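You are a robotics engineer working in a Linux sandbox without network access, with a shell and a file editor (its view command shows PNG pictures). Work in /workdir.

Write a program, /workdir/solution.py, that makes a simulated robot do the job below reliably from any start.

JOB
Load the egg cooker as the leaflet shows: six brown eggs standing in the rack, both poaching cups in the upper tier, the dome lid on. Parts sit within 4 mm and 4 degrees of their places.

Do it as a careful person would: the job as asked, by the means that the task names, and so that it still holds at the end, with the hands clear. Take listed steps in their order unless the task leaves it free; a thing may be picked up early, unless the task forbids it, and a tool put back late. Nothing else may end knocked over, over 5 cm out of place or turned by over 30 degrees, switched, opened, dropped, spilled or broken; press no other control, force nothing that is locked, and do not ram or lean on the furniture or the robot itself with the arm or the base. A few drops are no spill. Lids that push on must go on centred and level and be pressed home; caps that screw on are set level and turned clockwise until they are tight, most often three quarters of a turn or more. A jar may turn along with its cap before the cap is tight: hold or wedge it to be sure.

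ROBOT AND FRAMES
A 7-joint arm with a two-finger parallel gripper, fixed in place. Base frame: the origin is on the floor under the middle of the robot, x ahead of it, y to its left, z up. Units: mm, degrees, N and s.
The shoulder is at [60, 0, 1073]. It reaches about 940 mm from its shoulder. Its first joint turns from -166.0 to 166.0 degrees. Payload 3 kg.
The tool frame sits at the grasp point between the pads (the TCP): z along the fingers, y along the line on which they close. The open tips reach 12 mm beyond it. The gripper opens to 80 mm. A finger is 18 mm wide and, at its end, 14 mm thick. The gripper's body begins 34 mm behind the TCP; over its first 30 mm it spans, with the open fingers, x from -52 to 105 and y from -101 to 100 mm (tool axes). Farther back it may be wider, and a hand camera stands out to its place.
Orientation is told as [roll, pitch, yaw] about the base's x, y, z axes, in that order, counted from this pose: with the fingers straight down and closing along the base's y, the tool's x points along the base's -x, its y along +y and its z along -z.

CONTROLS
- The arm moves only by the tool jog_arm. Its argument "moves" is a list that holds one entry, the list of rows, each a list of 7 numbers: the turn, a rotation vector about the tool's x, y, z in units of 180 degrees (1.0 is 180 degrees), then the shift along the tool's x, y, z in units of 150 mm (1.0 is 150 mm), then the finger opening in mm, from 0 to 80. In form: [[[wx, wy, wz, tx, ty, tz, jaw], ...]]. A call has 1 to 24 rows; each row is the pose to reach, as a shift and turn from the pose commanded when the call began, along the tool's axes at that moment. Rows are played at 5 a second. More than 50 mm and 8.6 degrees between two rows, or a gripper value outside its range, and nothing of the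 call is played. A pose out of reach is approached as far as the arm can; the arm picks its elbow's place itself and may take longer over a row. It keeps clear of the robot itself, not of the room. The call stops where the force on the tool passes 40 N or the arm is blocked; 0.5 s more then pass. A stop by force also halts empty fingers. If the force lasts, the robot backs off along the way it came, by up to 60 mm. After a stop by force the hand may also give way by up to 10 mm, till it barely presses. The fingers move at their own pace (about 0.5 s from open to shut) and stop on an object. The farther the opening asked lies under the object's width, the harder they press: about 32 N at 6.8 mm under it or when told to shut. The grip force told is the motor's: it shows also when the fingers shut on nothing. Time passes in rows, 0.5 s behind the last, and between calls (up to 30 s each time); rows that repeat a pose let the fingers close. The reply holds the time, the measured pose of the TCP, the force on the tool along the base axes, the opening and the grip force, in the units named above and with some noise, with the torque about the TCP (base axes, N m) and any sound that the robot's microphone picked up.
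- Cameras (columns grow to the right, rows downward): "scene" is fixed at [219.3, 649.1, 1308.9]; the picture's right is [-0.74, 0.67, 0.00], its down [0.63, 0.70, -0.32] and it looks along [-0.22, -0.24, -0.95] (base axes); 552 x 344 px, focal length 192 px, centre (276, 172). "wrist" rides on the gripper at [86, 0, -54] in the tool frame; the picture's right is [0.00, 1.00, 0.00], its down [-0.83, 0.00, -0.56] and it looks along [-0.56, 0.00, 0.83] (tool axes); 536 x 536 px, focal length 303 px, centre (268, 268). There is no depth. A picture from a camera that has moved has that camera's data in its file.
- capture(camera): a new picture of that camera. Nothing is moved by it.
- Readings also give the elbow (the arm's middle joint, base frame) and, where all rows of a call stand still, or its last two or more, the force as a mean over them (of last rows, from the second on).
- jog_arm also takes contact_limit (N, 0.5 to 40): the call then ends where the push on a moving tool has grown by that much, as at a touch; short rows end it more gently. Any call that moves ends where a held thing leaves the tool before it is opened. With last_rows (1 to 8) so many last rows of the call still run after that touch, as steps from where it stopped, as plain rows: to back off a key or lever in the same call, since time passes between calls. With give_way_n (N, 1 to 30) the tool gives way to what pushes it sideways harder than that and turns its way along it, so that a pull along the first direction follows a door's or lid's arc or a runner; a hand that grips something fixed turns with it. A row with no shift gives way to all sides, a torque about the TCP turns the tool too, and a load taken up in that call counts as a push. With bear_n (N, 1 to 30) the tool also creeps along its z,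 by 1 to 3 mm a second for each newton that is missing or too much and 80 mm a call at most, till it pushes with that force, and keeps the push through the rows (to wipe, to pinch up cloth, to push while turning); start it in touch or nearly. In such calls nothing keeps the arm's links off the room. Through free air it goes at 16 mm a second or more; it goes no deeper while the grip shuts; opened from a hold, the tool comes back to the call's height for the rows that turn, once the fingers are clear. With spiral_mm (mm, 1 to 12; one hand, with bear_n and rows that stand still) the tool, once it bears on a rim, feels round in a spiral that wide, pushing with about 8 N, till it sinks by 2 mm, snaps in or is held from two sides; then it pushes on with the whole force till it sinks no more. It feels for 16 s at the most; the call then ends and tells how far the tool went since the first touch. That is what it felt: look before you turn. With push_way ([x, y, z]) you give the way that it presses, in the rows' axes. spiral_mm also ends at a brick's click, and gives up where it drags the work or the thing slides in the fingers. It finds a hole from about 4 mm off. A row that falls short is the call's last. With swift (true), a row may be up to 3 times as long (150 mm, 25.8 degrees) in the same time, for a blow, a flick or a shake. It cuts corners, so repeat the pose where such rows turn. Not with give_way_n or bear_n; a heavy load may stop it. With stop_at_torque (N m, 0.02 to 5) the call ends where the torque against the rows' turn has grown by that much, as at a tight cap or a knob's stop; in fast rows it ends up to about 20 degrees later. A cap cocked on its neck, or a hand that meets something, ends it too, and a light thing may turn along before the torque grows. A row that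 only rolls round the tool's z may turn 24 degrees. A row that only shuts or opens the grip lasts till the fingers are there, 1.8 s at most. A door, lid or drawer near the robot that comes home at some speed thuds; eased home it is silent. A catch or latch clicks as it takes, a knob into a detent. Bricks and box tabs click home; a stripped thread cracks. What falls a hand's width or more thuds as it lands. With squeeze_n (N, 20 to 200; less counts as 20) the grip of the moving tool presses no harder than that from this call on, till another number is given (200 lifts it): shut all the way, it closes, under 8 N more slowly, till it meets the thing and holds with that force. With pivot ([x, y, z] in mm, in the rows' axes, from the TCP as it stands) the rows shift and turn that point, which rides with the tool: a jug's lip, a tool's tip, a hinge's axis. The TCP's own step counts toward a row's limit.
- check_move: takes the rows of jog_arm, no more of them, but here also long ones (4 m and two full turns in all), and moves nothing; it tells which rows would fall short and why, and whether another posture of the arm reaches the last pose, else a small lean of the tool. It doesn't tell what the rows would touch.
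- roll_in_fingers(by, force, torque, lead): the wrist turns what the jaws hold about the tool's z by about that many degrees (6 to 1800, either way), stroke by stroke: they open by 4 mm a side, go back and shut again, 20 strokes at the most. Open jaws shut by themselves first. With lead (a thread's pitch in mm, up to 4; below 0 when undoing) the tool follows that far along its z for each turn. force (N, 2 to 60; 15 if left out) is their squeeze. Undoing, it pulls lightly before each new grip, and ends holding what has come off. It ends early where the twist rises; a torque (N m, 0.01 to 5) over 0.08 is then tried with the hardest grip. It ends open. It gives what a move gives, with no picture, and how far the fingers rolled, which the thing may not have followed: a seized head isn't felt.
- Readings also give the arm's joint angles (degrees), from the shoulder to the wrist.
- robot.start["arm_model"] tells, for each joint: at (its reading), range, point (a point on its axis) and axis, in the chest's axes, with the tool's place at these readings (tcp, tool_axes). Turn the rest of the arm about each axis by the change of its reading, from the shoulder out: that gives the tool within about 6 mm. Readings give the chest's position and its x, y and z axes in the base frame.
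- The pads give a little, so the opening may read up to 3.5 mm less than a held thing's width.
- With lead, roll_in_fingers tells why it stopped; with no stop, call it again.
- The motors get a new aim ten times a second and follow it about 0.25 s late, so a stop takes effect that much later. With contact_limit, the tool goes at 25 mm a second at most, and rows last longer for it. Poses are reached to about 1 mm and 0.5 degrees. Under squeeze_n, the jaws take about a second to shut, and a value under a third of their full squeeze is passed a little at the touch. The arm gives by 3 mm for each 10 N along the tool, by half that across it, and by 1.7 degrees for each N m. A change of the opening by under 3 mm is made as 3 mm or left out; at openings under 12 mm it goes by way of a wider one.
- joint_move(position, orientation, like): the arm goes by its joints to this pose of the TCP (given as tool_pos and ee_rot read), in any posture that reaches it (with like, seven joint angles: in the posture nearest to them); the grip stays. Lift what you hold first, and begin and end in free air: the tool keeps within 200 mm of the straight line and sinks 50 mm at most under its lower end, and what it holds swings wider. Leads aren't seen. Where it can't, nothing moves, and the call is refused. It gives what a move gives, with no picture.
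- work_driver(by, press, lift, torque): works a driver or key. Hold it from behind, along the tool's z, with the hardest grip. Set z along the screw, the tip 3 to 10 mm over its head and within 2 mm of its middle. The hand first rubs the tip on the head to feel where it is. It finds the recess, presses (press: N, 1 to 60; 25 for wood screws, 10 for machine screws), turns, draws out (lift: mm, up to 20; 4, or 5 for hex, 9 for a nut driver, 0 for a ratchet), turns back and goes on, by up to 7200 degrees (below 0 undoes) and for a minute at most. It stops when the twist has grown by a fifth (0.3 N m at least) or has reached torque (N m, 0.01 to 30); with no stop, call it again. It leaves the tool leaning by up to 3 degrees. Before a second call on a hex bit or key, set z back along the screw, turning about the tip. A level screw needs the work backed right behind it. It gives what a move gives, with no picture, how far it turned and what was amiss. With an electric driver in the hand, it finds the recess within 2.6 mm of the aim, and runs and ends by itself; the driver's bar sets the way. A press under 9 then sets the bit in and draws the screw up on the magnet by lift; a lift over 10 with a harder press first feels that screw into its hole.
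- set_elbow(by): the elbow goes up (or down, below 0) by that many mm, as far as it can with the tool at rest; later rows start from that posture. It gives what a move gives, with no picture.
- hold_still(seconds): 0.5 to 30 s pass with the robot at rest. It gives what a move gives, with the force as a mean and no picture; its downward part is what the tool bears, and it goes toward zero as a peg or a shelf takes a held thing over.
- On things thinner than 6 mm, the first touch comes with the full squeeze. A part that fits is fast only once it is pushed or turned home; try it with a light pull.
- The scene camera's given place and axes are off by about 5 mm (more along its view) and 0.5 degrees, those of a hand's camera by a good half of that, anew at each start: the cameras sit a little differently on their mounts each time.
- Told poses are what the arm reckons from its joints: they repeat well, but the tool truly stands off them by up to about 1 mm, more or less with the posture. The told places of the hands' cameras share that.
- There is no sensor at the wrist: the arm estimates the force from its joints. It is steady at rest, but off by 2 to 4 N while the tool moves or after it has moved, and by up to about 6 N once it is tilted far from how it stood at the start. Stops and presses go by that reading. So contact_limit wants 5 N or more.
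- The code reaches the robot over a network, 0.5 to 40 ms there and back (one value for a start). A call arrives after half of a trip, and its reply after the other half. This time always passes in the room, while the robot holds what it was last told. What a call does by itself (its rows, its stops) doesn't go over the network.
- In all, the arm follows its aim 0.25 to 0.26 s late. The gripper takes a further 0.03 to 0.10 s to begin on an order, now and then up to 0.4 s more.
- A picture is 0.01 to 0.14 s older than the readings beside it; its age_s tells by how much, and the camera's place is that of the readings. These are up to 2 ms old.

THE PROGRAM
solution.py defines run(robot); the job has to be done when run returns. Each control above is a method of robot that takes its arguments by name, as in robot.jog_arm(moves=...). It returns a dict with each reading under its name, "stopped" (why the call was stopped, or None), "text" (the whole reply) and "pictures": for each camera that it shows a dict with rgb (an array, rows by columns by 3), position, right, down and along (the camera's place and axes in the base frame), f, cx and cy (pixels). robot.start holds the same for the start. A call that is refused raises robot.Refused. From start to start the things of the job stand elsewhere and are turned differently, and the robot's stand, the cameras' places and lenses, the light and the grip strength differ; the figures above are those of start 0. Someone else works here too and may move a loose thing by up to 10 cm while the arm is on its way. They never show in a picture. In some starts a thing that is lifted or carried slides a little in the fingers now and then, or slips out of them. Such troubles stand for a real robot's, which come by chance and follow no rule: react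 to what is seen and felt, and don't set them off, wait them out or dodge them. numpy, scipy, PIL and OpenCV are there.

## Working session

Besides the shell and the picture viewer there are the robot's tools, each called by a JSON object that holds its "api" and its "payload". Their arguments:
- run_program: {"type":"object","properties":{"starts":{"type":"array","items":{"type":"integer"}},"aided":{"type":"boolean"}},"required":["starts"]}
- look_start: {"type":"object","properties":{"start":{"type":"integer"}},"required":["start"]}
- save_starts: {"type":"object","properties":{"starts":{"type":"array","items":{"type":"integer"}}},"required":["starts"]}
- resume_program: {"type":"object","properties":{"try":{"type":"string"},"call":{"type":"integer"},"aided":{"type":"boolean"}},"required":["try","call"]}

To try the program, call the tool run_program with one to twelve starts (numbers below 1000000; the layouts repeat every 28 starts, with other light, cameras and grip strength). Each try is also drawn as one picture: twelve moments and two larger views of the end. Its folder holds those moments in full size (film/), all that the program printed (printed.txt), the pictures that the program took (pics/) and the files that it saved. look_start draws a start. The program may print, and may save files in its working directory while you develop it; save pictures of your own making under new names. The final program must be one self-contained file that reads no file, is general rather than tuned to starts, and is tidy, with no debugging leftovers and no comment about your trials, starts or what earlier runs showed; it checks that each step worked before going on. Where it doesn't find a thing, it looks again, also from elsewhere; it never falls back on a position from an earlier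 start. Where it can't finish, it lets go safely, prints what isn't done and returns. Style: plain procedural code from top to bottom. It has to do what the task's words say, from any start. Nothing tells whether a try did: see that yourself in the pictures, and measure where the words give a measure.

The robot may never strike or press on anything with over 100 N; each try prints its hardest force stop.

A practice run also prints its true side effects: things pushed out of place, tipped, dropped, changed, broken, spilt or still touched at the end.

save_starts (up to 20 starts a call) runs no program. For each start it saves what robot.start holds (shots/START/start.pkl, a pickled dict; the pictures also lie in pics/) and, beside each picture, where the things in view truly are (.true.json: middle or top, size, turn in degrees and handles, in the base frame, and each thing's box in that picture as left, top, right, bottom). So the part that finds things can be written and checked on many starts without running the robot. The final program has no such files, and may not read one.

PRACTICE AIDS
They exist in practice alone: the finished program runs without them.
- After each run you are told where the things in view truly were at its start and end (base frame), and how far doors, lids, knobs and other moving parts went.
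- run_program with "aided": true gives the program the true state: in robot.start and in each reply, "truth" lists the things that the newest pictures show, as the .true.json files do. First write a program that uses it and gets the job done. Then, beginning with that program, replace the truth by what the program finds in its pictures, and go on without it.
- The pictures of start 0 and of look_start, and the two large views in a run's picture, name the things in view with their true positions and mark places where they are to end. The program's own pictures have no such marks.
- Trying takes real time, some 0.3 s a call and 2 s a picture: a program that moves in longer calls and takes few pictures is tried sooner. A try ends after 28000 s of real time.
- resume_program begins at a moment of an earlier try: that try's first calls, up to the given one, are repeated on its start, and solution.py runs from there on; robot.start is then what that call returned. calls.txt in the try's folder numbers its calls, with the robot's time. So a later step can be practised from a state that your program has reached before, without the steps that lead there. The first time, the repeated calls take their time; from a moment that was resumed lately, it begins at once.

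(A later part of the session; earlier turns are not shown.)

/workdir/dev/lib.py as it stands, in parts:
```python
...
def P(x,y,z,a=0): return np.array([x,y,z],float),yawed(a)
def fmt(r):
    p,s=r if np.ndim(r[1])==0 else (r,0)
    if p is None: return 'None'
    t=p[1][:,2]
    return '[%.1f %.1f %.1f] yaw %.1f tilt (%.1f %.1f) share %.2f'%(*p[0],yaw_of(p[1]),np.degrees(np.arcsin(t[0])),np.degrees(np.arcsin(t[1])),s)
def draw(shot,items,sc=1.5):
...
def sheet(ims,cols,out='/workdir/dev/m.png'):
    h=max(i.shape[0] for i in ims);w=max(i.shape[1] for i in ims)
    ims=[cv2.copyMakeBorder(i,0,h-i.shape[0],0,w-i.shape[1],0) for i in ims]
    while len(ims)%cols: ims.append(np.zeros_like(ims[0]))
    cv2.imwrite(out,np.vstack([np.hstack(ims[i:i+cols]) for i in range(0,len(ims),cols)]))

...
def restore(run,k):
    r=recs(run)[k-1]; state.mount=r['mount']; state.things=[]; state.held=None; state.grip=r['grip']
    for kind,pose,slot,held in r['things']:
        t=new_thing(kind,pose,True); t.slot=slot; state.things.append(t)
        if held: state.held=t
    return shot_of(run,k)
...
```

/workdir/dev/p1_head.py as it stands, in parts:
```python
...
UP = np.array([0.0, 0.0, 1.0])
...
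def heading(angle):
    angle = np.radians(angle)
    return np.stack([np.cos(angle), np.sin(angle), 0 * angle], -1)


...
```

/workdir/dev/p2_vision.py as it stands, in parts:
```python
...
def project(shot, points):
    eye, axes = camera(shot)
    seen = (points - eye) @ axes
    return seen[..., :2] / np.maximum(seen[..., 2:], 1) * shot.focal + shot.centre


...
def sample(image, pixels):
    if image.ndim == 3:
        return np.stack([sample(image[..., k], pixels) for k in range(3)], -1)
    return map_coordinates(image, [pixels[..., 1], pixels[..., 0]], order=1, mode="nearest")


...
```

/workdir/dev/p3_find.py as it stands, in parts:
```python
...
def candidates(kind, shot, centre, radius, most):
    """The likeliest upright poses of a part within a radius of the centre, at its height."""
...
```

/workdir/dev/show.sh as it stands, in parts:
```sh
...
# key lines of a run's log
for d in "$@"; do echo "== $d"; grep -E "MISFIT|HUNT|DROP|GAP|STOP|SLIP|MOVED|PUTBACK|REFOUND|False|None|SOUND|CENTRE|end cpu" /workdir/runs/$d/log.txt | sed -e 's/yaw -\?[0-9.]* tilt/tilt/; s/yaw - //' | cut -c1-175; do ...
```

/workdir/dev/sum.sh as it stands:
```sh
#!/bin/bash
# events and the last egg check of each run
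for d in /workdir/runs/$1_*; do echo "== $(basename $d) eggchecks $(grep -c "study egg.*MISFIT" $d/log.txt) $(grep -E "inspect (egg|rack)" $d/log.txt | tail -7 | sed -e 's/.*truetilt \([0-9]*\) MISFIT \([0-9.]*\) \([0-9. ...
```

{"api": "run_program", "payload": {"starts": [27,28,29,30,31,32], "aided": true}}

```text
start 27: the program ran to its end; ended at 749 s after 373 calls; force stops 0; side effects: none; picture: runs/019_start27/film.png
truly, at the start (base frame, mm): egg cooker base middle [385.0, 612.0, 770.0], turned -45.0 degrees; egg rack middle [280.0, 847.0, 773.0], turned -30.0 degrees; brown egg middle [86.0, 725.0, 783.0], turned -42.0 degrees; brown egg middle [133.0, 683.0, 783.0], turned -43.0 degrees; brown egg middle [179.0, 642.0, 783.0], turned -43.0 degrees; brown egg middle [128.0, 771.0, 783.0], turned -43.0 degrees; brown egg middle [174.0, 729.0, 783.0], turned -43.0 degrees; brown egg middle [220.0, 688.0, 783.0], turned -42.0 degrees; upper tier middle [475.0, 389.0, 801.0], turned -28.0 degrees; poaching cup middle [564.0, 253.0, 762.0], turned -48.0 degrees; poaching cup middle [638.0, 321.0, 762.0], turned -48.0 degrees; dome lid middle [629.0, 528.0, 789.0], turned -48.0 degrees
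truly, at the end (base frame, mm): egg cooker base middle [385.0, 612.0, 770.0], turned -45.0 degrees; egg rack middle [386.0, 612.0, 809.0], turned -45.0 degrees; brown egg middle [86.0, 725.0, 783.0], turned -42.0 degrees; brown egg middle [133.0, 683.0, 783.0], turned -43.0 degrees; brown egg middle [179.0, 642.0, 783.0], turned -43.0 degrees; brown egg middle [128.0, 771.0, 783.0], turned -43.0 degrees; brown egg middle [174.0, 729.0, 783.0], turned -43.0 degrees; brown egg middle [220.0, 688.0, 783.0], turned -42.0 degrees; upper tier middle [384.0, 611.0, 845.0], turned -45.0 degrees; poaching cup middle [415.0, 581.0, 860.0], turned 15.0 degrees; poaching cup middle [354.0, 643.0, 860.0], turned 23.0 degrees; dome lid middle [385.0, 612.0, 903.0], turned -22.0 degrees; pink egg holder middle [153.0, 706.0, 756.0], turned -42.0 degrees; grey cutting board middle [220.0, 780.0, 744.0], turned -42.0 degrees; black cutting board middle [590.0, 418.0, 744.0], turned -48.0 degrees; egg cooker leaflet middle [589.0, 925.0, 873.0], turned -42.0 degrees
The egg cooker is loaded.

start 28: the program ran to its end; ended at 309 s after 138 calls; force stops 0; side effects: none; picture: runs/019_start28/film.png
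truly, at the start (base frame, mm): egg cooker base middle [404.0, 612.0, 770.0], turned -44.0 degrees; egg rack middle [274.0, 855.0, 773.0], turned -28.0 degrees; brown egg middle [85.0, 726.0, 783.0], turned -41.0 degrees; brown egg middle [132.0, 686.0, 783.0], turned -41.0 degrees; brown egg middle [180.0, 646.0, 783.0], turned -41.0 degrees; brown egg middle [124.0, 773.0, 783.0], turned -41.0 degrees; brown egg middle [172.0, 733.0, 783.0], turned -41.0 degrees; brown egg middle [219.0, 694.0, 783.0], turned -41.0 degrees; upper tier middle [497.0, 385.0, 801.0], turned -27.0 degrees; poaching cup middle [588.0, 252.0, 762.0], turned -47.0 degrees; poaching cup middle [661.0, 320.0, 762.0], turned -47.0 degrees; dome lid middle [648.0, 528.0, 789.0], turned -47.0 degrees; black cutting board middle [611.0, 417.0, 744.0], turned -47.0 degrees
truly, at the end (base frame, mm): egg cooker base middle [404.0, 612.0, 770.0], turned -45.0 degrees; egg rack middle [405.0, 612.0, 809.0], turned -44.0 degrees; brown egg middle [85.0, 726.0, 783.0], turned -41.0 degrees; brown egg middle [132.0, 686.0, 783.0], turned -41.0 degrees; brown egg middle [180.0, 646.0, 783.0], turned -41.0 degrees; brown egg middle [124.0, 773.0, 783.0], turned -41.0 degrees; brown egg middle [172.0, 733.0, 783.0], turned -41.0 degrees; brown egg middle [219.0, 694.0, 783.0], turned -41.0 degrees; upper tier middle [381.0, 457.0, 828.0], turned -30.0 degrees; poaching cup middle [588.0, 252.0, 762.0], turned -47.0 degrees; poaching cup middle [661.0, 320.0, 762.0], turned -47.0 degrees; dome lid middle [648.0, 528.0, 789.0], turned -47.0 degrees; black cutting board middle [611.0, 417.0, 744.0], turned -47.0 degrees; pink egg holder middle [152.0, 710.0, 756.0], turned -40.0 degrees
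Stopped: the arm can't reach there with the tier. Not done: tier, cup, lid.

start 29: the program ran to its end; ended at 221 s after 89 calls; force stops 0; side effects: none; picture: runs/019_start29/film.png
truly, at the start (base frame, mm): egg cooker base middle [361.0, 582.0, 770.0], turned -42.0 degrees; egg rack middle [283.0, 850.0, 773.0], turned -34.0 degrees; brown egg middle [81.0, 742.0, 783.0], turned -47.0 degrees; brown egg middle [124.0, 697.0, 783.0], turned -47.0 degrees; brown egg middle [167.0, 653.0, 783.0], turned -47.0 degrees; brown egg middle [126.0, 785.0, 783.0], turned -47.0 degrees; brown egg middle [169.0, 740.0, 783.0], turned -47.0 degrees; brown egg middle [212.0, 696.0, 783.0], turned -47.0 degrees; upper tier middle [485.0, 383.0, 801.0], turned -28.0 degrees; poaching cup middle [574.0, 247.0, 762.0], turned -48.0 degrees; poaching cup middle [648.0, 314.0, 762.0], turned -48.0 degrees; dome lid middle [640.0, 522.0, 789.0], turned -48.0 degrees
truly, at the end (base frame, mm): egg cooker base middle [361.0, 582.0, 770.0], turned -42.0 degrees; egg rack middle [361.0, 582.0, 809.0], turned -42.0 degrees; brown egg middle [81.0, 742.0, 783.0], turned -47.0 degrees; brown egg middle [124.0, 697.0, 783.0], turned -47.0 degrees; brown egg middle [167.0, 653.0, 783.0], turned -47.0 degrees; brown egg middle [169.0, 740.0, 783.0], turned -47.0 degrees; brown egg middle [212.0, 696.0, 783.0], turned -47.0 degrees; upper tier middle [485.0, 383.0, 801.0], turned -28.0 degrees; poaching cup middle [574.0, 247.0, 762.0], turned -48.0 degrees; poaching cup middle [648.0, 314.0, 762.0], turned -48.0 degrees; dome lid middle [640.0, 522.0, 789.0], turned -48.0 degrees; pink egg holder middle [146.0, 719.0, 756.0], turned -46.0 degrees
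Stopped: no rack was found. Not done: rack, tier, cup, lid.

start 30: the program ran to its end; ended at 1154 s after 626 calls; force stops 0; side effects: none; picture: runs/019_start30/film.png
truly, at the start (base frame, mm): egg cooker base middle [408.0, 613.0, 770.0], turned -38.0 degrees; egg rack middle [274.0, 834.0, 773.0], turned -35.0 degrees; brown egg middle [71.0, 728.0, 783.0], turned -47.0 degrees; brown egg middle [114.0, 683.0, 783.0], turned -48.0 degrees; brown egg middle [156.0, 637.0, 783.0], turned -48.0 degrees; brown egg middle [116.0, 770.0, 783.0], turned -47.0 degrees; brown egg middle [159.0, 725.0, 783.0], turned -47.0 degrees; brown egg middle [201.0, 680.0, 783.0], turned -47.0 degrees; upper tier middle [510.0, 365.0, 801.0], turned -22.0 degrees; poaching cup middle [612.0, 239.0, 762.0], turned -42.0 degrees; poaching cup middle [679.0, 313.0, 762.0], turned -42.0 degrees; dome lid middle [650.0, 519.0, 789.0], turned -42.0 degrees; pink egg holder middle [136.0, 704.0, 756.0], turned -47.0 degrees
truly, at the end (base frame, mm): egg cooker base middle [408.0, 613.0, 770.0], turned -38.0 degrees; egg rack middle [408.0, 613.0, 809.0], turned -38.0 degrees; brown egg middle [71.0, 728.0, 783.0], turned -47.0 degrees; brown egg middle [114.0, 683.0, 783.0], turned -48.0 degrees; brown egg middle [156.0, 637.0, 783.0], turned -48.0 degrees; brown egg middle [116.0, 770.0, 783.0], turned -47.0 degrees; brown egg middle [159.0, 725.0, 783.0], turned -47.0 degrees; brown egg middle [201.0, 680.0, 783.0], turned -47.0 degrees; upper tier middle [408.0, 613.0, 845.0], turned -39.0 degrees; poaching cup middle [615.0, 240.0, 762.0], turned -42.0 degrees; poaching cup middle [374.0, 641.0, 860.0], turned 18.0 degrees; dome lid middle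 [650.0, 519.0, 789.0], turned -42.0 degrees; pink egg holder middle [136.0, 704.0, 756.0], turned -47.0 degrees; grey cutting board middle [209.0, 772.0, 744.0], turned -47.0 degrees
Stopped: the cup could not be seated. Not done: cup, lid.

start 31: the program ran to its end; ended at 674 s after 313 calls; force stops 1, the hardest at 40 N; side effects: none; picture: runs/019_start31/film.png
truly, at the start (base frame, mm): egg cooker base middle [378.0, 590.0, 770.0], turned -44.0 degrees; egg rack middle [297.0, 855.0, 773.0], turned -34.0 degrees; brown egg middle [95.0, 747.0, 783.0], turned -47.0 degrees; brown egg middle [138.0, 702.0, 783.0], turned -47.0 degrees; brown egg middle [181.0, 657.0, 783.0], turned -47.0 degrees; brown egg middle [140.0, 790.0, 783.0], turned -47.0 degrees; brown egg middle [183.0, 745.0, 783.0], turned -47.0 degrees; brown egg middle [226.0, 700.0, 783.0], turned -47.0 degrees; upper tier middle [508.0, 357.0, 801.0], turned -19.0 degrees; poaching cup middle [618.0, 237.0, 762.0], turned -39.0 degrees; poaching cup middle [680.0, 315.0, 762.0], turned -39.0 degrees; dome lid middle [638.0, 519.0, 789.0], turned -39.0 degrees; pink egg holder middle [161.0, 723.0, 756.0], turned -46.0 degrees; grey cutting board middle [233.0, 792.0, 744.0], turned -46.0 degrees
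truly, at the end (base frame, mm): egg cooker base middle [378.0, 591.0, 770.0], turned -44.0 degrees; egg rack middle [378.0, 591.0, 809.0], turned -44.0 degrees; brown egg middle [95.0, 747.0, 783.0], turned -47.0 degrees; brown egg middle [138.0, 702.0, 783.0], turned -47.0 degrees; brown egg middle [181.0, 657.0, 783.0], turned -47.0 degrees; brown egg middle [140.0, 790.0, 783.0], turned -47.0 degrees; brown egg middle [183.0, 745.0, 783.0], turned -47.0 degrees; brown egg middle [226.0, 700.0, 783.0], turned -47.0 degrees; upper tier middle [378.0, 591.0, 845.0], turned -44.0 degrees; poaching cup middle [347.0, 621.0, 873.0], turned 27.0 degrees; poaching cup middle [347.0, 622.0, 860.0], turned 24.0 degrees; dome lid middle [638.0, 519.0, 789.0], turned -39.0 degrees; pink egg holder middle [161.0, 723.0, 756.0], turned -46.0 degrees
Stopped: no cup was found. Not done: cup, lid.

start 32: the program ran to its end; ended at 326 s after 131 calls; force stops 0; side effects: none; picture: runs/019_start32/film.png
truly, at the start (base frame, mm): egg cooker base middle [385.0, 612.0, 770.0], turned -45.0 degrees; egg rack middle [277.0, 855.0, 773.0], turned -28.0 degrees; brown egg middle [87.0, 726.0, 783.0], turned -41.0 degrees; brown egg middle [135.0, 687.0, 783.0], turned -41.0 degrees; brown egg middle [182.0, 647.0, 783.0], turned -41.0 degrees; brown egg middle [127.0, 774.0, 783.0], turned -41.0 degrees; brown egg middle [175.0, 734.0, 783.0], turned -41.0 degrees; brown egg middle [222.0, 694.0, 783.0], turned -41.0 degrees; upper tier middle [491.0, 390.0, 801.0], turned -25.0 degrees; poaching cup middle [587.0, 260.0, 762.0], turned -45.0 degrees; poaching cup middle [657.0, 331.0, 762.0], turned -45.0 degrees; dome lid middle [637.0, 539.0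, 789.0], turned -45.0 degrees; pink egg holder middle [155.0, 710.0, 756.0], turned -40.0 degrees
truly, at the end (base frame, mm): egg cooker base middle [385.0, 612.0, 770.0], turned -45.0 degrees; egg rack middle [386.0, 612.0, 809.0], turned -45.0 degrees; brown egg middle [87.0, 726.0, 783.0], turned -41.0 degrees; brown egg middle [135.0, 687.0, 783.0], turned -41.0 degrees; brown egg middle [182.0, 647.0, 783.0], turned -41.0 degrees; brown egg middle [127.0, 774.0, 783.0], turned -41.0 degrees; brown egg middle [175.0, 734.0, 783.0], turned -41.0 degrees; brown egg middle [222.0, 694.0, 783.0], turned -41.0 degrees; upper tier middle [273.0, 560.0, 828.0], turned -50.0 degrees; poaching cup middle [587.0, 260.0, 762.0], turned -45.0 degrees; poaching cup middle [657.0, 331.0, 762.0], turned -45.0 degrees; dome lid middle [637.0, 539.0, 789.0], turned -45.0 degrees; pink egg holder middle [155.0, 710.0, 756.0], turned -40.0 degrees; grey cutting board middle [219.0, 787.0, 744.0], turned -40.0 degrees
Stopped: no tier was found. Not done: tier, cup, lid.
```

```bash
cd /workdir; dev/sum.sh 019 | grep -vE "SLIPPED|SOUND|MOVED" | sed -e 's/yaw -\?[0-9.]* tilt/tilt/' | cut -c1-190
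```

```text
== 019_start27 eggchecks 0  The egg cooker is loaded.
  81.0 #12 GAP rack 11.5 -> 23.5 from [281. 847. 821.] to [385.7, 610.3, 844.3] taken [282. 847. 781.]
  81.0 #12 DROP rack row 15 [385.7, 610.3, 844.3]
  96.8 #15 HUNT rack True [379.1 623.2 789.8] tilt(4.7 -8.4) ERR (0.2 -0.5 -0.1) yaw -0.4 truetilt 10 share 0.59 [([381.0, 620.0, 815.0], 10)]
 173.3 #23 GAP tier 11.8 -> 23.8 from [476. 388. 881.] to [418.0, 438.0, 959.2] taken [476. 388. 841.]
 173.3 #23 DROP tier row 8 [418.0, 438.0, 959.2]
 187.8 #26 HUNT tier True [479.6 385.1 747.9] tilt(-0.1 -0.1) ERR (0.6 -0.0 0.4) yaw -0.3 truetilt 0 share 0.99 [([479.0, 385.0, 801.0], 0)]
 230.3 #29 GAP tier 11.8 -> 23.8 from [271. 562. 945.] to [386.2, 610.7, 944.3] taken [479. 385. 841.]
 230.3 #29 DROP tier row 27 [386.2, 610.7, 944.3]
 246.4 #32 HUNT tier True [386.3 611.8 792.1] tilt(-0.0 -0.3) ERR (0.3 -0.5 0.6) yaw -0.2 truetilt 0 share 0.84 [([386.0, 612.0, 845.0], 0)]
 347.5 #42 GAP cup 56.6 -> 68.6 from [356. 643. 911.] to [356.5, 643.0, 881.3] taken [639. 320. 778.]
 347.5 #42 DROP cup row 35 [356.5, 643.0, 881.3]
 366.1 #45 HUNT cup True [355.8 645.6 842.8] tilt(2.2 -6.5) ERR (0.4 0.9 -2.8) yaw - truetilt 0 share 0.85 [([564.0, 253.0, 762.0], 0), ([356.0, 643.0, 860.0], 0)]
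 397.9 #49 GAP cup 57.4 -> 69.4 from [356. 644. 910.] to [356.7, 643.7, 880.2] taken [357. 644. 875.]
 397.9 #49 DROP cup row 23 [356.7, 643.7, 880.2]
 416.2 #52 HUNT cup True [356.6 644.7 843.4] tilt(0.7 -3.6) ERR (0.8 0.8 -2.1) yaw - truetilt 0 share 0.76 [([564.0, 253.0, 762.0], 0), ([356.0, 643.0, 860.0], 0)]
 423.7 #53 study cup 0 None [356.6 644.7 843.4] tilt(0.7 -3.6) ERR (0.8 0.8 -2.1) yaw - truetilt 0 share 0.88 
 440.3 #56 HUNT cup True [356.9 643.2 844.7] tilt(0.1 1.3) ERR (0.9 0.5 -0.8) yaw - truetilt 0 share 0.78 [([564.0, 253.0, 762.0], 0), ([356.0, 643.0, 860.0], 0)]
 469.5 #60 GAP cup 57.4 -> 69.2 from [356. 644. 880.] to [356.7, 644.1, 873.6] taken [356. 643. 876.]
 469.5 #60 DROP cup row 31 [356.7, 644.1, 873.6]
 488.6 #63 HUNT cup True [356.3 646.5 842.9] tilt(1.2 -5.1) ERR (0.6 0.2 -2.7) yaw - truetilt 0 share 0.82 [([564.0, 253.0, 762.0], 0), ([356.0, 645.0, 860.0], 0)]
 636.0 #85 GAP lid 30.8 -> 42.8 from [387. 612. 987.] to [387.0, 612.9, 955.5] taken [631. 527. 824.]
 636.0 #85 DROP lid row 38 [387.0, 612.9, 955.5]
 650.5 #88 HUNT lid True [383.6 610.4 862.3] tilt(0.2 -0.2) ERR (0.7 -0.7 0.3) yaw - truetilt 0 share 0.58 [([383.0, 611.0, 903.0], 0)]
 682.2 #92 GAP lid 30.8 -> 42.8 from [385. 611. 986.] to [384.5, 610.4, 946.6] taken [384. 611. 937.]
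 682.2 #92 DROP lid row 30 [384.5, 610.4, 946.6]
 696.8 #95 HUNT lid True [384.7 610.2 862.6] tilt(0.5 -0.3) ERR (1.1 -1.0 0.6) yaw - truetilt 0 share 0.55 [([384.0, 611.0, 903.0], 0)]
== 019_start28 eggchecks 0  Stopped: the arm can't reach there with the tier. Not done: tier, cup, lid.
  87.4 #14 GAP rack 11.5 -> 23.4 from [404. 612. 817.] to [404.2, 612.3, 815.7] taken [275. 854. 781.]
  87.4 #14 DROP rack row 38 [404.2, 612.3, 815.7]
 101.9 #17 HUNT rack True [404.9 612.9 784.2] tilt(-0.1 0.0) ERR (0.9 -0.1 0.7) yaw 0.4 truetilt 0 share 0.57 [([404.0, 613.0, 809.0], 0)]
 141.1 #21 GAP rack 11.2 -> 23.0 from [404. 613. 822.] to [404.5, 612.7, 809.8] taken [404. 613. 817.]
 141.1 #21 DROP rack row 25 [404.5, 612.7, 809.8]
 157.1 #24 HUNT rack True [405.1 613.4 783.9] tilt(0.0 0.2) ERR (1.1 -0.5 0.4) yaw -0.3 truetilt 0 share 0.56 [([404.0, 614.0, 809.0], 0)]
 238.7 #32 GAP tier 11.5 -> 23.8 from [497. 385. 881.] to [318.2, 538.6, 959.6] taken [497. 385. 841.]
 238.7 #32 DROP tier row 12 [318.2, 538.6, 959.6]
 254.9 #35 HUNT tier True [383.2 474.4 778.1] tilt(-3.2 -20.0) ERR (0.1 0.1 0.3) yaw -0.8 truetilt 20 share 0.84 [([380.0, 456.0, 828.0], 20)]
 307.2 #37 PUTBACK
== 019_start29 eggchecks 0  Stopped: no rack was found. Not done: rack, tier, cup, lid.
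  85.5 #13 GAP rack 11.2 -> 23.2 from [361. 582. 845.] to [361.6, 581.8, 845.2] taken [284. 850. 782.]
  85.5 #13 DROP rack row 23 [361.6, 581.8, 845.2]
 100.2 #16 HUNT rack False [361.6 581.8 749.0] tilt(0.0 0.0) ERR (0.6 -0.2 -34.5) yaw -18.0 truetilt 0 share 0.49 [([361.0, 582.0, 809.0], 0)]
== 019_start30 eggchecks 0  Stopped: the cup could not be seated. Not done: cup, lid.
  91.2 #16 GAP rack 11.2 -> 23.2 from [409. 613. 845.] to [408.6, 613.3, 831.2] taken [274. 834. 781.]
  91.2 #16 DROP rack row 24 [408.6, 613.3, 831.2]
 105.3 #19 HUNT rack True [408.5 613.0 783.7] tilt(-0.0 0.1) ERR (0.5 0.1 0.2) yaw 0.3 truetilt 0 share 0.57 [([408.0, 613.0, 809.0], 0)]
 182.2 #27 GAP tier 11.5 -> 23.5 from [510. 366. 881.] to [429.4, 438.9, 959.2] taken [510. 366. 841.]
 182.2 #27 DROP tier row 9 [429.4, 438.9, 959.2]
 196.9 #30 HUNT tier True [457.5 415.2 747.9] tilt(-0.1 -0.0) ERR (0.4 0.2 0.4) yaw -0.2 truetilt 0 share 0.98 [([457.0, 415.0, 801.0], 0)]
 243.3 #34 GAP tier 11.5 -> 23.5 from [409. 613. 944.] to [408.0, 613.3, 889.7] taken [457. 416. 840.]
 243.3 #34 DROP tier row 40 [408.0, 613.3, 889.7]
 259.6 #37 HUNT tier True [408.5 613.1 792.0] tilt(0.0 -0.1) ERR (0.5 0.0 0.5) yaw -0.2 truetilt 0 share 0.83 [([408.0, 613.0, 845.0], 0)]
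 342.2 #45 GAP cup 57.4 -> 69.4 from [679. 313. 818.] to [678.5, 312.8, 924.8] taken [679. 313. 779.]
 342.2 #45 DROP cup row 6 [678.5, 312.8, 924.8]
 360.3 #48 HUNT cup True [679.1 311.9 748.7] tilt(0.3 1.6) ERR (0.2 -0.7 1.2) yaw - truetilt 0 share 0.93 [([612.0, 239.0, 762.0], 0), ([679.0, 313.0, 762.0], 0)]
 392.1 #51 GAP cup 57.4 -> 69.2 from [374. 641. 977.] to [373.4, 640.7, 911.3] taken [679. 313. 779.]
 392.1 #51 DROP cup row 28 [373.4, 640.7, 911.3]
 409.8 #54 HUNT cup True [373.3 643.0 843.0] tilt(1.1 -4.4) ERR (-0.4 0.8 -2.5) yaw - truetilt 0 share 0.79 [([612.0, 239.0, 762.0], 0), ([374.0, 641.0, 860.0], 0)]
 432.8 #56 GAP cup 57.1 -> 69.2 from [373. 641. 916.] to [373.6, 640.3, 976.4] taken [374. 641. 876.]
 432.8 #56 DROP cup row 9 [373.6, 640.3, 976.4]
 450.0 #59 HUNT cup False [373.6 640.3 846.1] tilt(0.0 0.0) ERR (0.6 -0.7 0.6) yaw - truetilt 0 share 0.07 [([612.0, 239.0, 762.0], 0), ([373.0, 641.0, 860.0], 0)]
 558.1 #75 PUTBACK
 575.5 #78 REFOUND [412.2 613.0 739.8] tilt(0.0 0.0) ERR (4.3 0.0 -0.2) yaw -0.4 truetilt 0
 627.4 #85 PUTBACK
 645.1 #88 REFOUND [413.5 614.1 739.8] tilt(0.0 0.0) ERR (5.5 1.1 -0.2) yaw -0.3 truetilt 0
 699.0 #95 PUTBACK
 716.5 #98 REFOUND [414.0 614.2 739.8] tilt(0.0 0.0) ERR (6.0 1.2 -0.2) yaw -0.3 truetilt 0
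 775.9 #105 PUTBACK
 793.4 #108 REFOUND [414.3 614.2 739.8] tilt(0.0 0.0) ERR (6.3 1.2 -0.2) yaw -0.3 truetilt 0
 849.1 #115 PUTBACK
 866.5 #118 REFOUND [414.6 614.2 739.8] tilt(0.0 0.0) ERR (6.6 1.2 -0.2) yaw -0.2 truetilt 0
 920.5 #125 PUTBACK
 938.0 #128 REFOUND [417.7 617.0 739.8] tilt(0.0 0.0) ERR (9.7 4.0 -0.2) yaw -0.0 truetilt 0
 991.3 #135 PUTBACK
1008.5 #138 REFOUND [420.8 616.6 739.8] tilt(0.0 0.0) ERR (12.9 3.6 -0.2) yaw 0.0 truetilt 0
1066.4 #145 PUTBACK
1083.4 #148 REFOUND [424.2 616.7 739.8] tilt(0.0 0.0) ERR (16.2 3.7 -0.2) yaw 0.2 truetilt 0
1135.2 #155 PUTBACK
1152.3 #158 REFOUND [424.8 617.2 739.8] tilt(0.0 0.0) ERR (16.9 4.2 -0.2) yaw 0.4 truetilt 0
== 019_start31 eggchecks 0  Stopped: no cup was found. Not done: cup, lid.
  84.6 #13 GAP rack 11.4 -> 23.4 from [379. 590. 845.] to [379.1, 590.6, 844.8] taken [299. 854. 780.]
  84.6 #13 DROP rack row 21 [379.1, 590.6, 844.8]
  99.1 #16 HUNT rack True [378.9 590.1 783.7] tilt(-0.0 0.0) ERR (-0.1 -0.9 0.2) yaw -0.0 truetilt 0 share 0.53 [([379.0, 591.0, 809.0], 0)]
 138.1 #20 GAP rack 11.4 -> 23.4 from [379. 590. 845.] to [379.6, 590.4, 829.9] taken [379. 590. 816.]
 138.1 #20 DROP rack row 13 [379.6, 590.4, 829.9]
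 152.3 #23 HUNT rack True [378.6 590.1 783.4] tilt(0.0 -0.1) ERR (0.6 -0.9 -0.1) yaw -0.3 truetilt 0 share 0.53 [([378.0, 591.0, 809.0], 0)]
 241.9 #32 GAP tier 11.7 -> 23.7 from [258. 559. 944.] to [379.8, 590.9, 944.0] taken [509. 356. 840.]
 241.9 #32 DROP tier row 27 [379.8, 590.9, 944.0]
 258.0 #35 HUNT tier True [373.2 587.2 794.7] tilt(3.2 1.6) ERR (0.2 -0.4 0.1) yaw -0.2 truetilt 4 share 0.78 [([376.0, 589.0, 848.0], 4)]
 303.8 #39 GAP tier 11.7 -> 23.7 from [379. 590. 945.] to [378.6, 590.7, 889.1] taken [379. 590. 887.]
 303.8 #39 DROP tier row 36 [378.6, 590.7, 889.1]
 319.4 #42 HUNT tier True [378.3 590.4 791.9] tilt(0.0 -0.3) ERR (0.3 -0.8 0.4) yaw 0.3 truetilt 0 share 0.84 [([378.0, 591.0, 845.0], 0)]
 411.2 #52 STOP stopped in row 6: the force on the tool passed its limit at 40 N (the readings are from after the stop); the c [347.1, 621.4, 873.4] 69.3 [0.5, -0.6, 0.5]
 411.2 #52 GAP cup 57.3 -> 69.3 from [348. 621. 880.] to [347.1, 621.4, 873.4] taken [680. 314. 778.]
 411.2 #52 DROP cup row 40 [347.1, 621.4, 873.4]
 428.9 #55 HUNT cup False [347.1 621.4 747.7] tilt(0.0 0.0) ERR (0.1 -0.6 -97.8) yaw - truetilt 0 share 0.14 [([618.0, 237.0, 762.0], 0), ([347.0, 622.0, 860.0], 0)]
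 503.9 #66 GAP cup 57.3 -> 69.3 from [618. 236. 818.] to [414.2, 525.5, 970.1] taken [618. 236. 778.]
 503.9 #66 DROP cup row 17 [414.2, 525.5, 970.1]
 523.9 #69 HUNT cup True [472.3 447.1 744.8] tilt(4.0 -4.2) ERR (0.3 -0.0 -2.8) yaw - truetilt 0 share 0.86 [([473.0, 446.0, 762.0], 0), ([347.0, 622.0, 860.0], 0)]
 562.1 #74 GAP cup 56.6 -> 68.6 from [347. 621. 911.] to [346.7, 620.8, 911.0] taken [473. 445. 778.]
 562.1 #74 DROP cup row 34 [346.7, 620.8, 911.0]
 579.8 #77 HUNT cup False [346.7 620.8 747.3] tilt(0.0 0.0) ERR (-0.3 -1.2 -98.2) yaw - truetilt 0 share 0.09 [([347.0, 621.0, 873.0], 0), ([347.0, 622.0, 860.0], 0)]
== 019_start32 eggchecks 0  Stopped: no tier was found. Not done: tier, cup, lid.
  80.0 #12 GAP rack 11.4 -> 23.4 from [278. 856. 822.] to [386.2, 612.0, 845.7] taken [278. 856. 783.]
  80.0 #12 DROP rack row 18 [386.2, 612.0, 845.7]
  96.6 #15 HUNT rack True [386.6 611.9 785.0] tilt(0.1 0.0) ERR (0.7 -0.1 1.5) yaw 0.3 truetilt 0 share 0.52 [([386.0, 612.0, 809.0], 0)]
 176.6 #23 GAP tier 11.7 -> 23.7 from [491. 391. 882.] to [268.3, 570.0, 945.3] taken [492. 391. 842.]
 176.6 #23 DROP tier row 16 [268.3, 570.0, 945.3]
 194.0 #26 HUNT tier False [268.3 570.0 749.1] tilt(0.0 0.0) ERR (-4.7 10.0 -25.4) yaw 50.0 truetilt 28 share 0.27 [([273.0, 560.0, 828.0], 28)]
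```

```bash
cd /workdir; export OMP_NUM_THREADS=1 OPENBLAS_NUM_THREADS=1; python - <<'E'
exec(open('/workdir/dev/lib.py').read())
ims=[]
for run,ks in (('019_start30',(57,58,59)),('019_start32',(24,25,26))):
  for k in ks:
    s=restore(run,k)
    if run[-2:]=='30':
        p=P(373,641,846); ims.append(draw(s,[('cup',p)],1.2))
        spots = p[0] + 24*UP + 10 * heading(np.arange(0, 360, 20))
        r,g,b=np.median(sample(s.rgb, project(s, spots)), 0)+5; print(r,g,b,g*g/r/b)
        print([fmt(c) for c in candidates('cup',s,p[0],170,5)])
    else: ims.append(draw(s,[],1.2))
sheet(ims,3)
E
grep -h "support" runs/018_*/log.txt | awk '{k=$2; split($2,a,"#"); print $4, $NF}' | python -c "
import sys,collections,numpy as np
d=collections.defaultdict(list)
for l in sys.stdin: a,b=l.split(); d[a].append(float(b))
for k in d: print(k,len(d[k]),np.percentile(d[k],[0,2,10,25,50,75,100]))"
for k in rack egg cup; do grep -h -B1 "grip $k" runs/018_*/log.txt | grep support | awk '{print $NF}' | sort -n | head -8 | tr '\n' ' '; echo; done
```

```text
155.77875 123.93289 68.7204 1.4347601
['[372.8 640.8 846.0] yaw 0.0 tilt (0.0 0.0) share 0.00', '[521.3 801.1 846.0] yaw 0.0 tilt (0.0 0.0) share 0.00', '[292.6 612.5 846.0] yaw 0.0 tilt (0.0 0.0) share 0.00', '[375.1 504.0 846.0] yaw 0.0 tilt (0.0 0.0) share 0.00', '[217.1 624.3 846.0] yaw 0.0 tilt (0.0 0.0) share 0.00']
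147.75066 104.21004 18.368814 4.0013685
['[371.1 641.6 846.0] yaw 0.0 tilt (0.0 0.0) share 0.00', '[300.5 802.4 846.0] yaw 0.0 tilt (0.0 0.0) share 0.00', '[259.0 585.5 846.0] yaw 0.0 tilt (0.0 0.0) share 0.00', '[485.7 695.2 846.0] yaw 0.0 tilt (0.0 0.0) share 0.00', '[332.2 539.2 846.0] yaw 0.0 tilt (0.0 0.0) share 0.00']
155.17169 110.93996 21.192986 3.742582
['[373.0 643.4 846.0] yaw 0.0 tilt (0.0 0.0) share 0.00', '[492.0 750.3 846.0] yaw 0.0 tilt (0.0 0.0) share 0.00', '[511.4 777.0 846.0] yaw 0.0 tilt (0.0 0.0) share 0.00', '[521.1 730.9 846.0] yaw 0.0 tilt (0.0 0.0) share 0.00', '[523.6 619.1 846.0] yaw 0.0 tilt (0.0 0.0) share 0.00']
base 48 [0.     0.     0.     0.7275 1.     1.     1.    ]
rack 147 [0.62   0.7268 0.81   0.89   0.95   0.99   1.    ]
tier 73 [0.   0.   0.   0.5  0.61 0.81 1.  ]
0.98 0.99 0.99 0.99 0.99 1.00 1.00 1.00 
0.62 0.74 0.75 0.81 0.81 0.82 0.82 0.83 
0.68 0.68 0.72 0.72 0.73 0.74 0.75 0.75 
```

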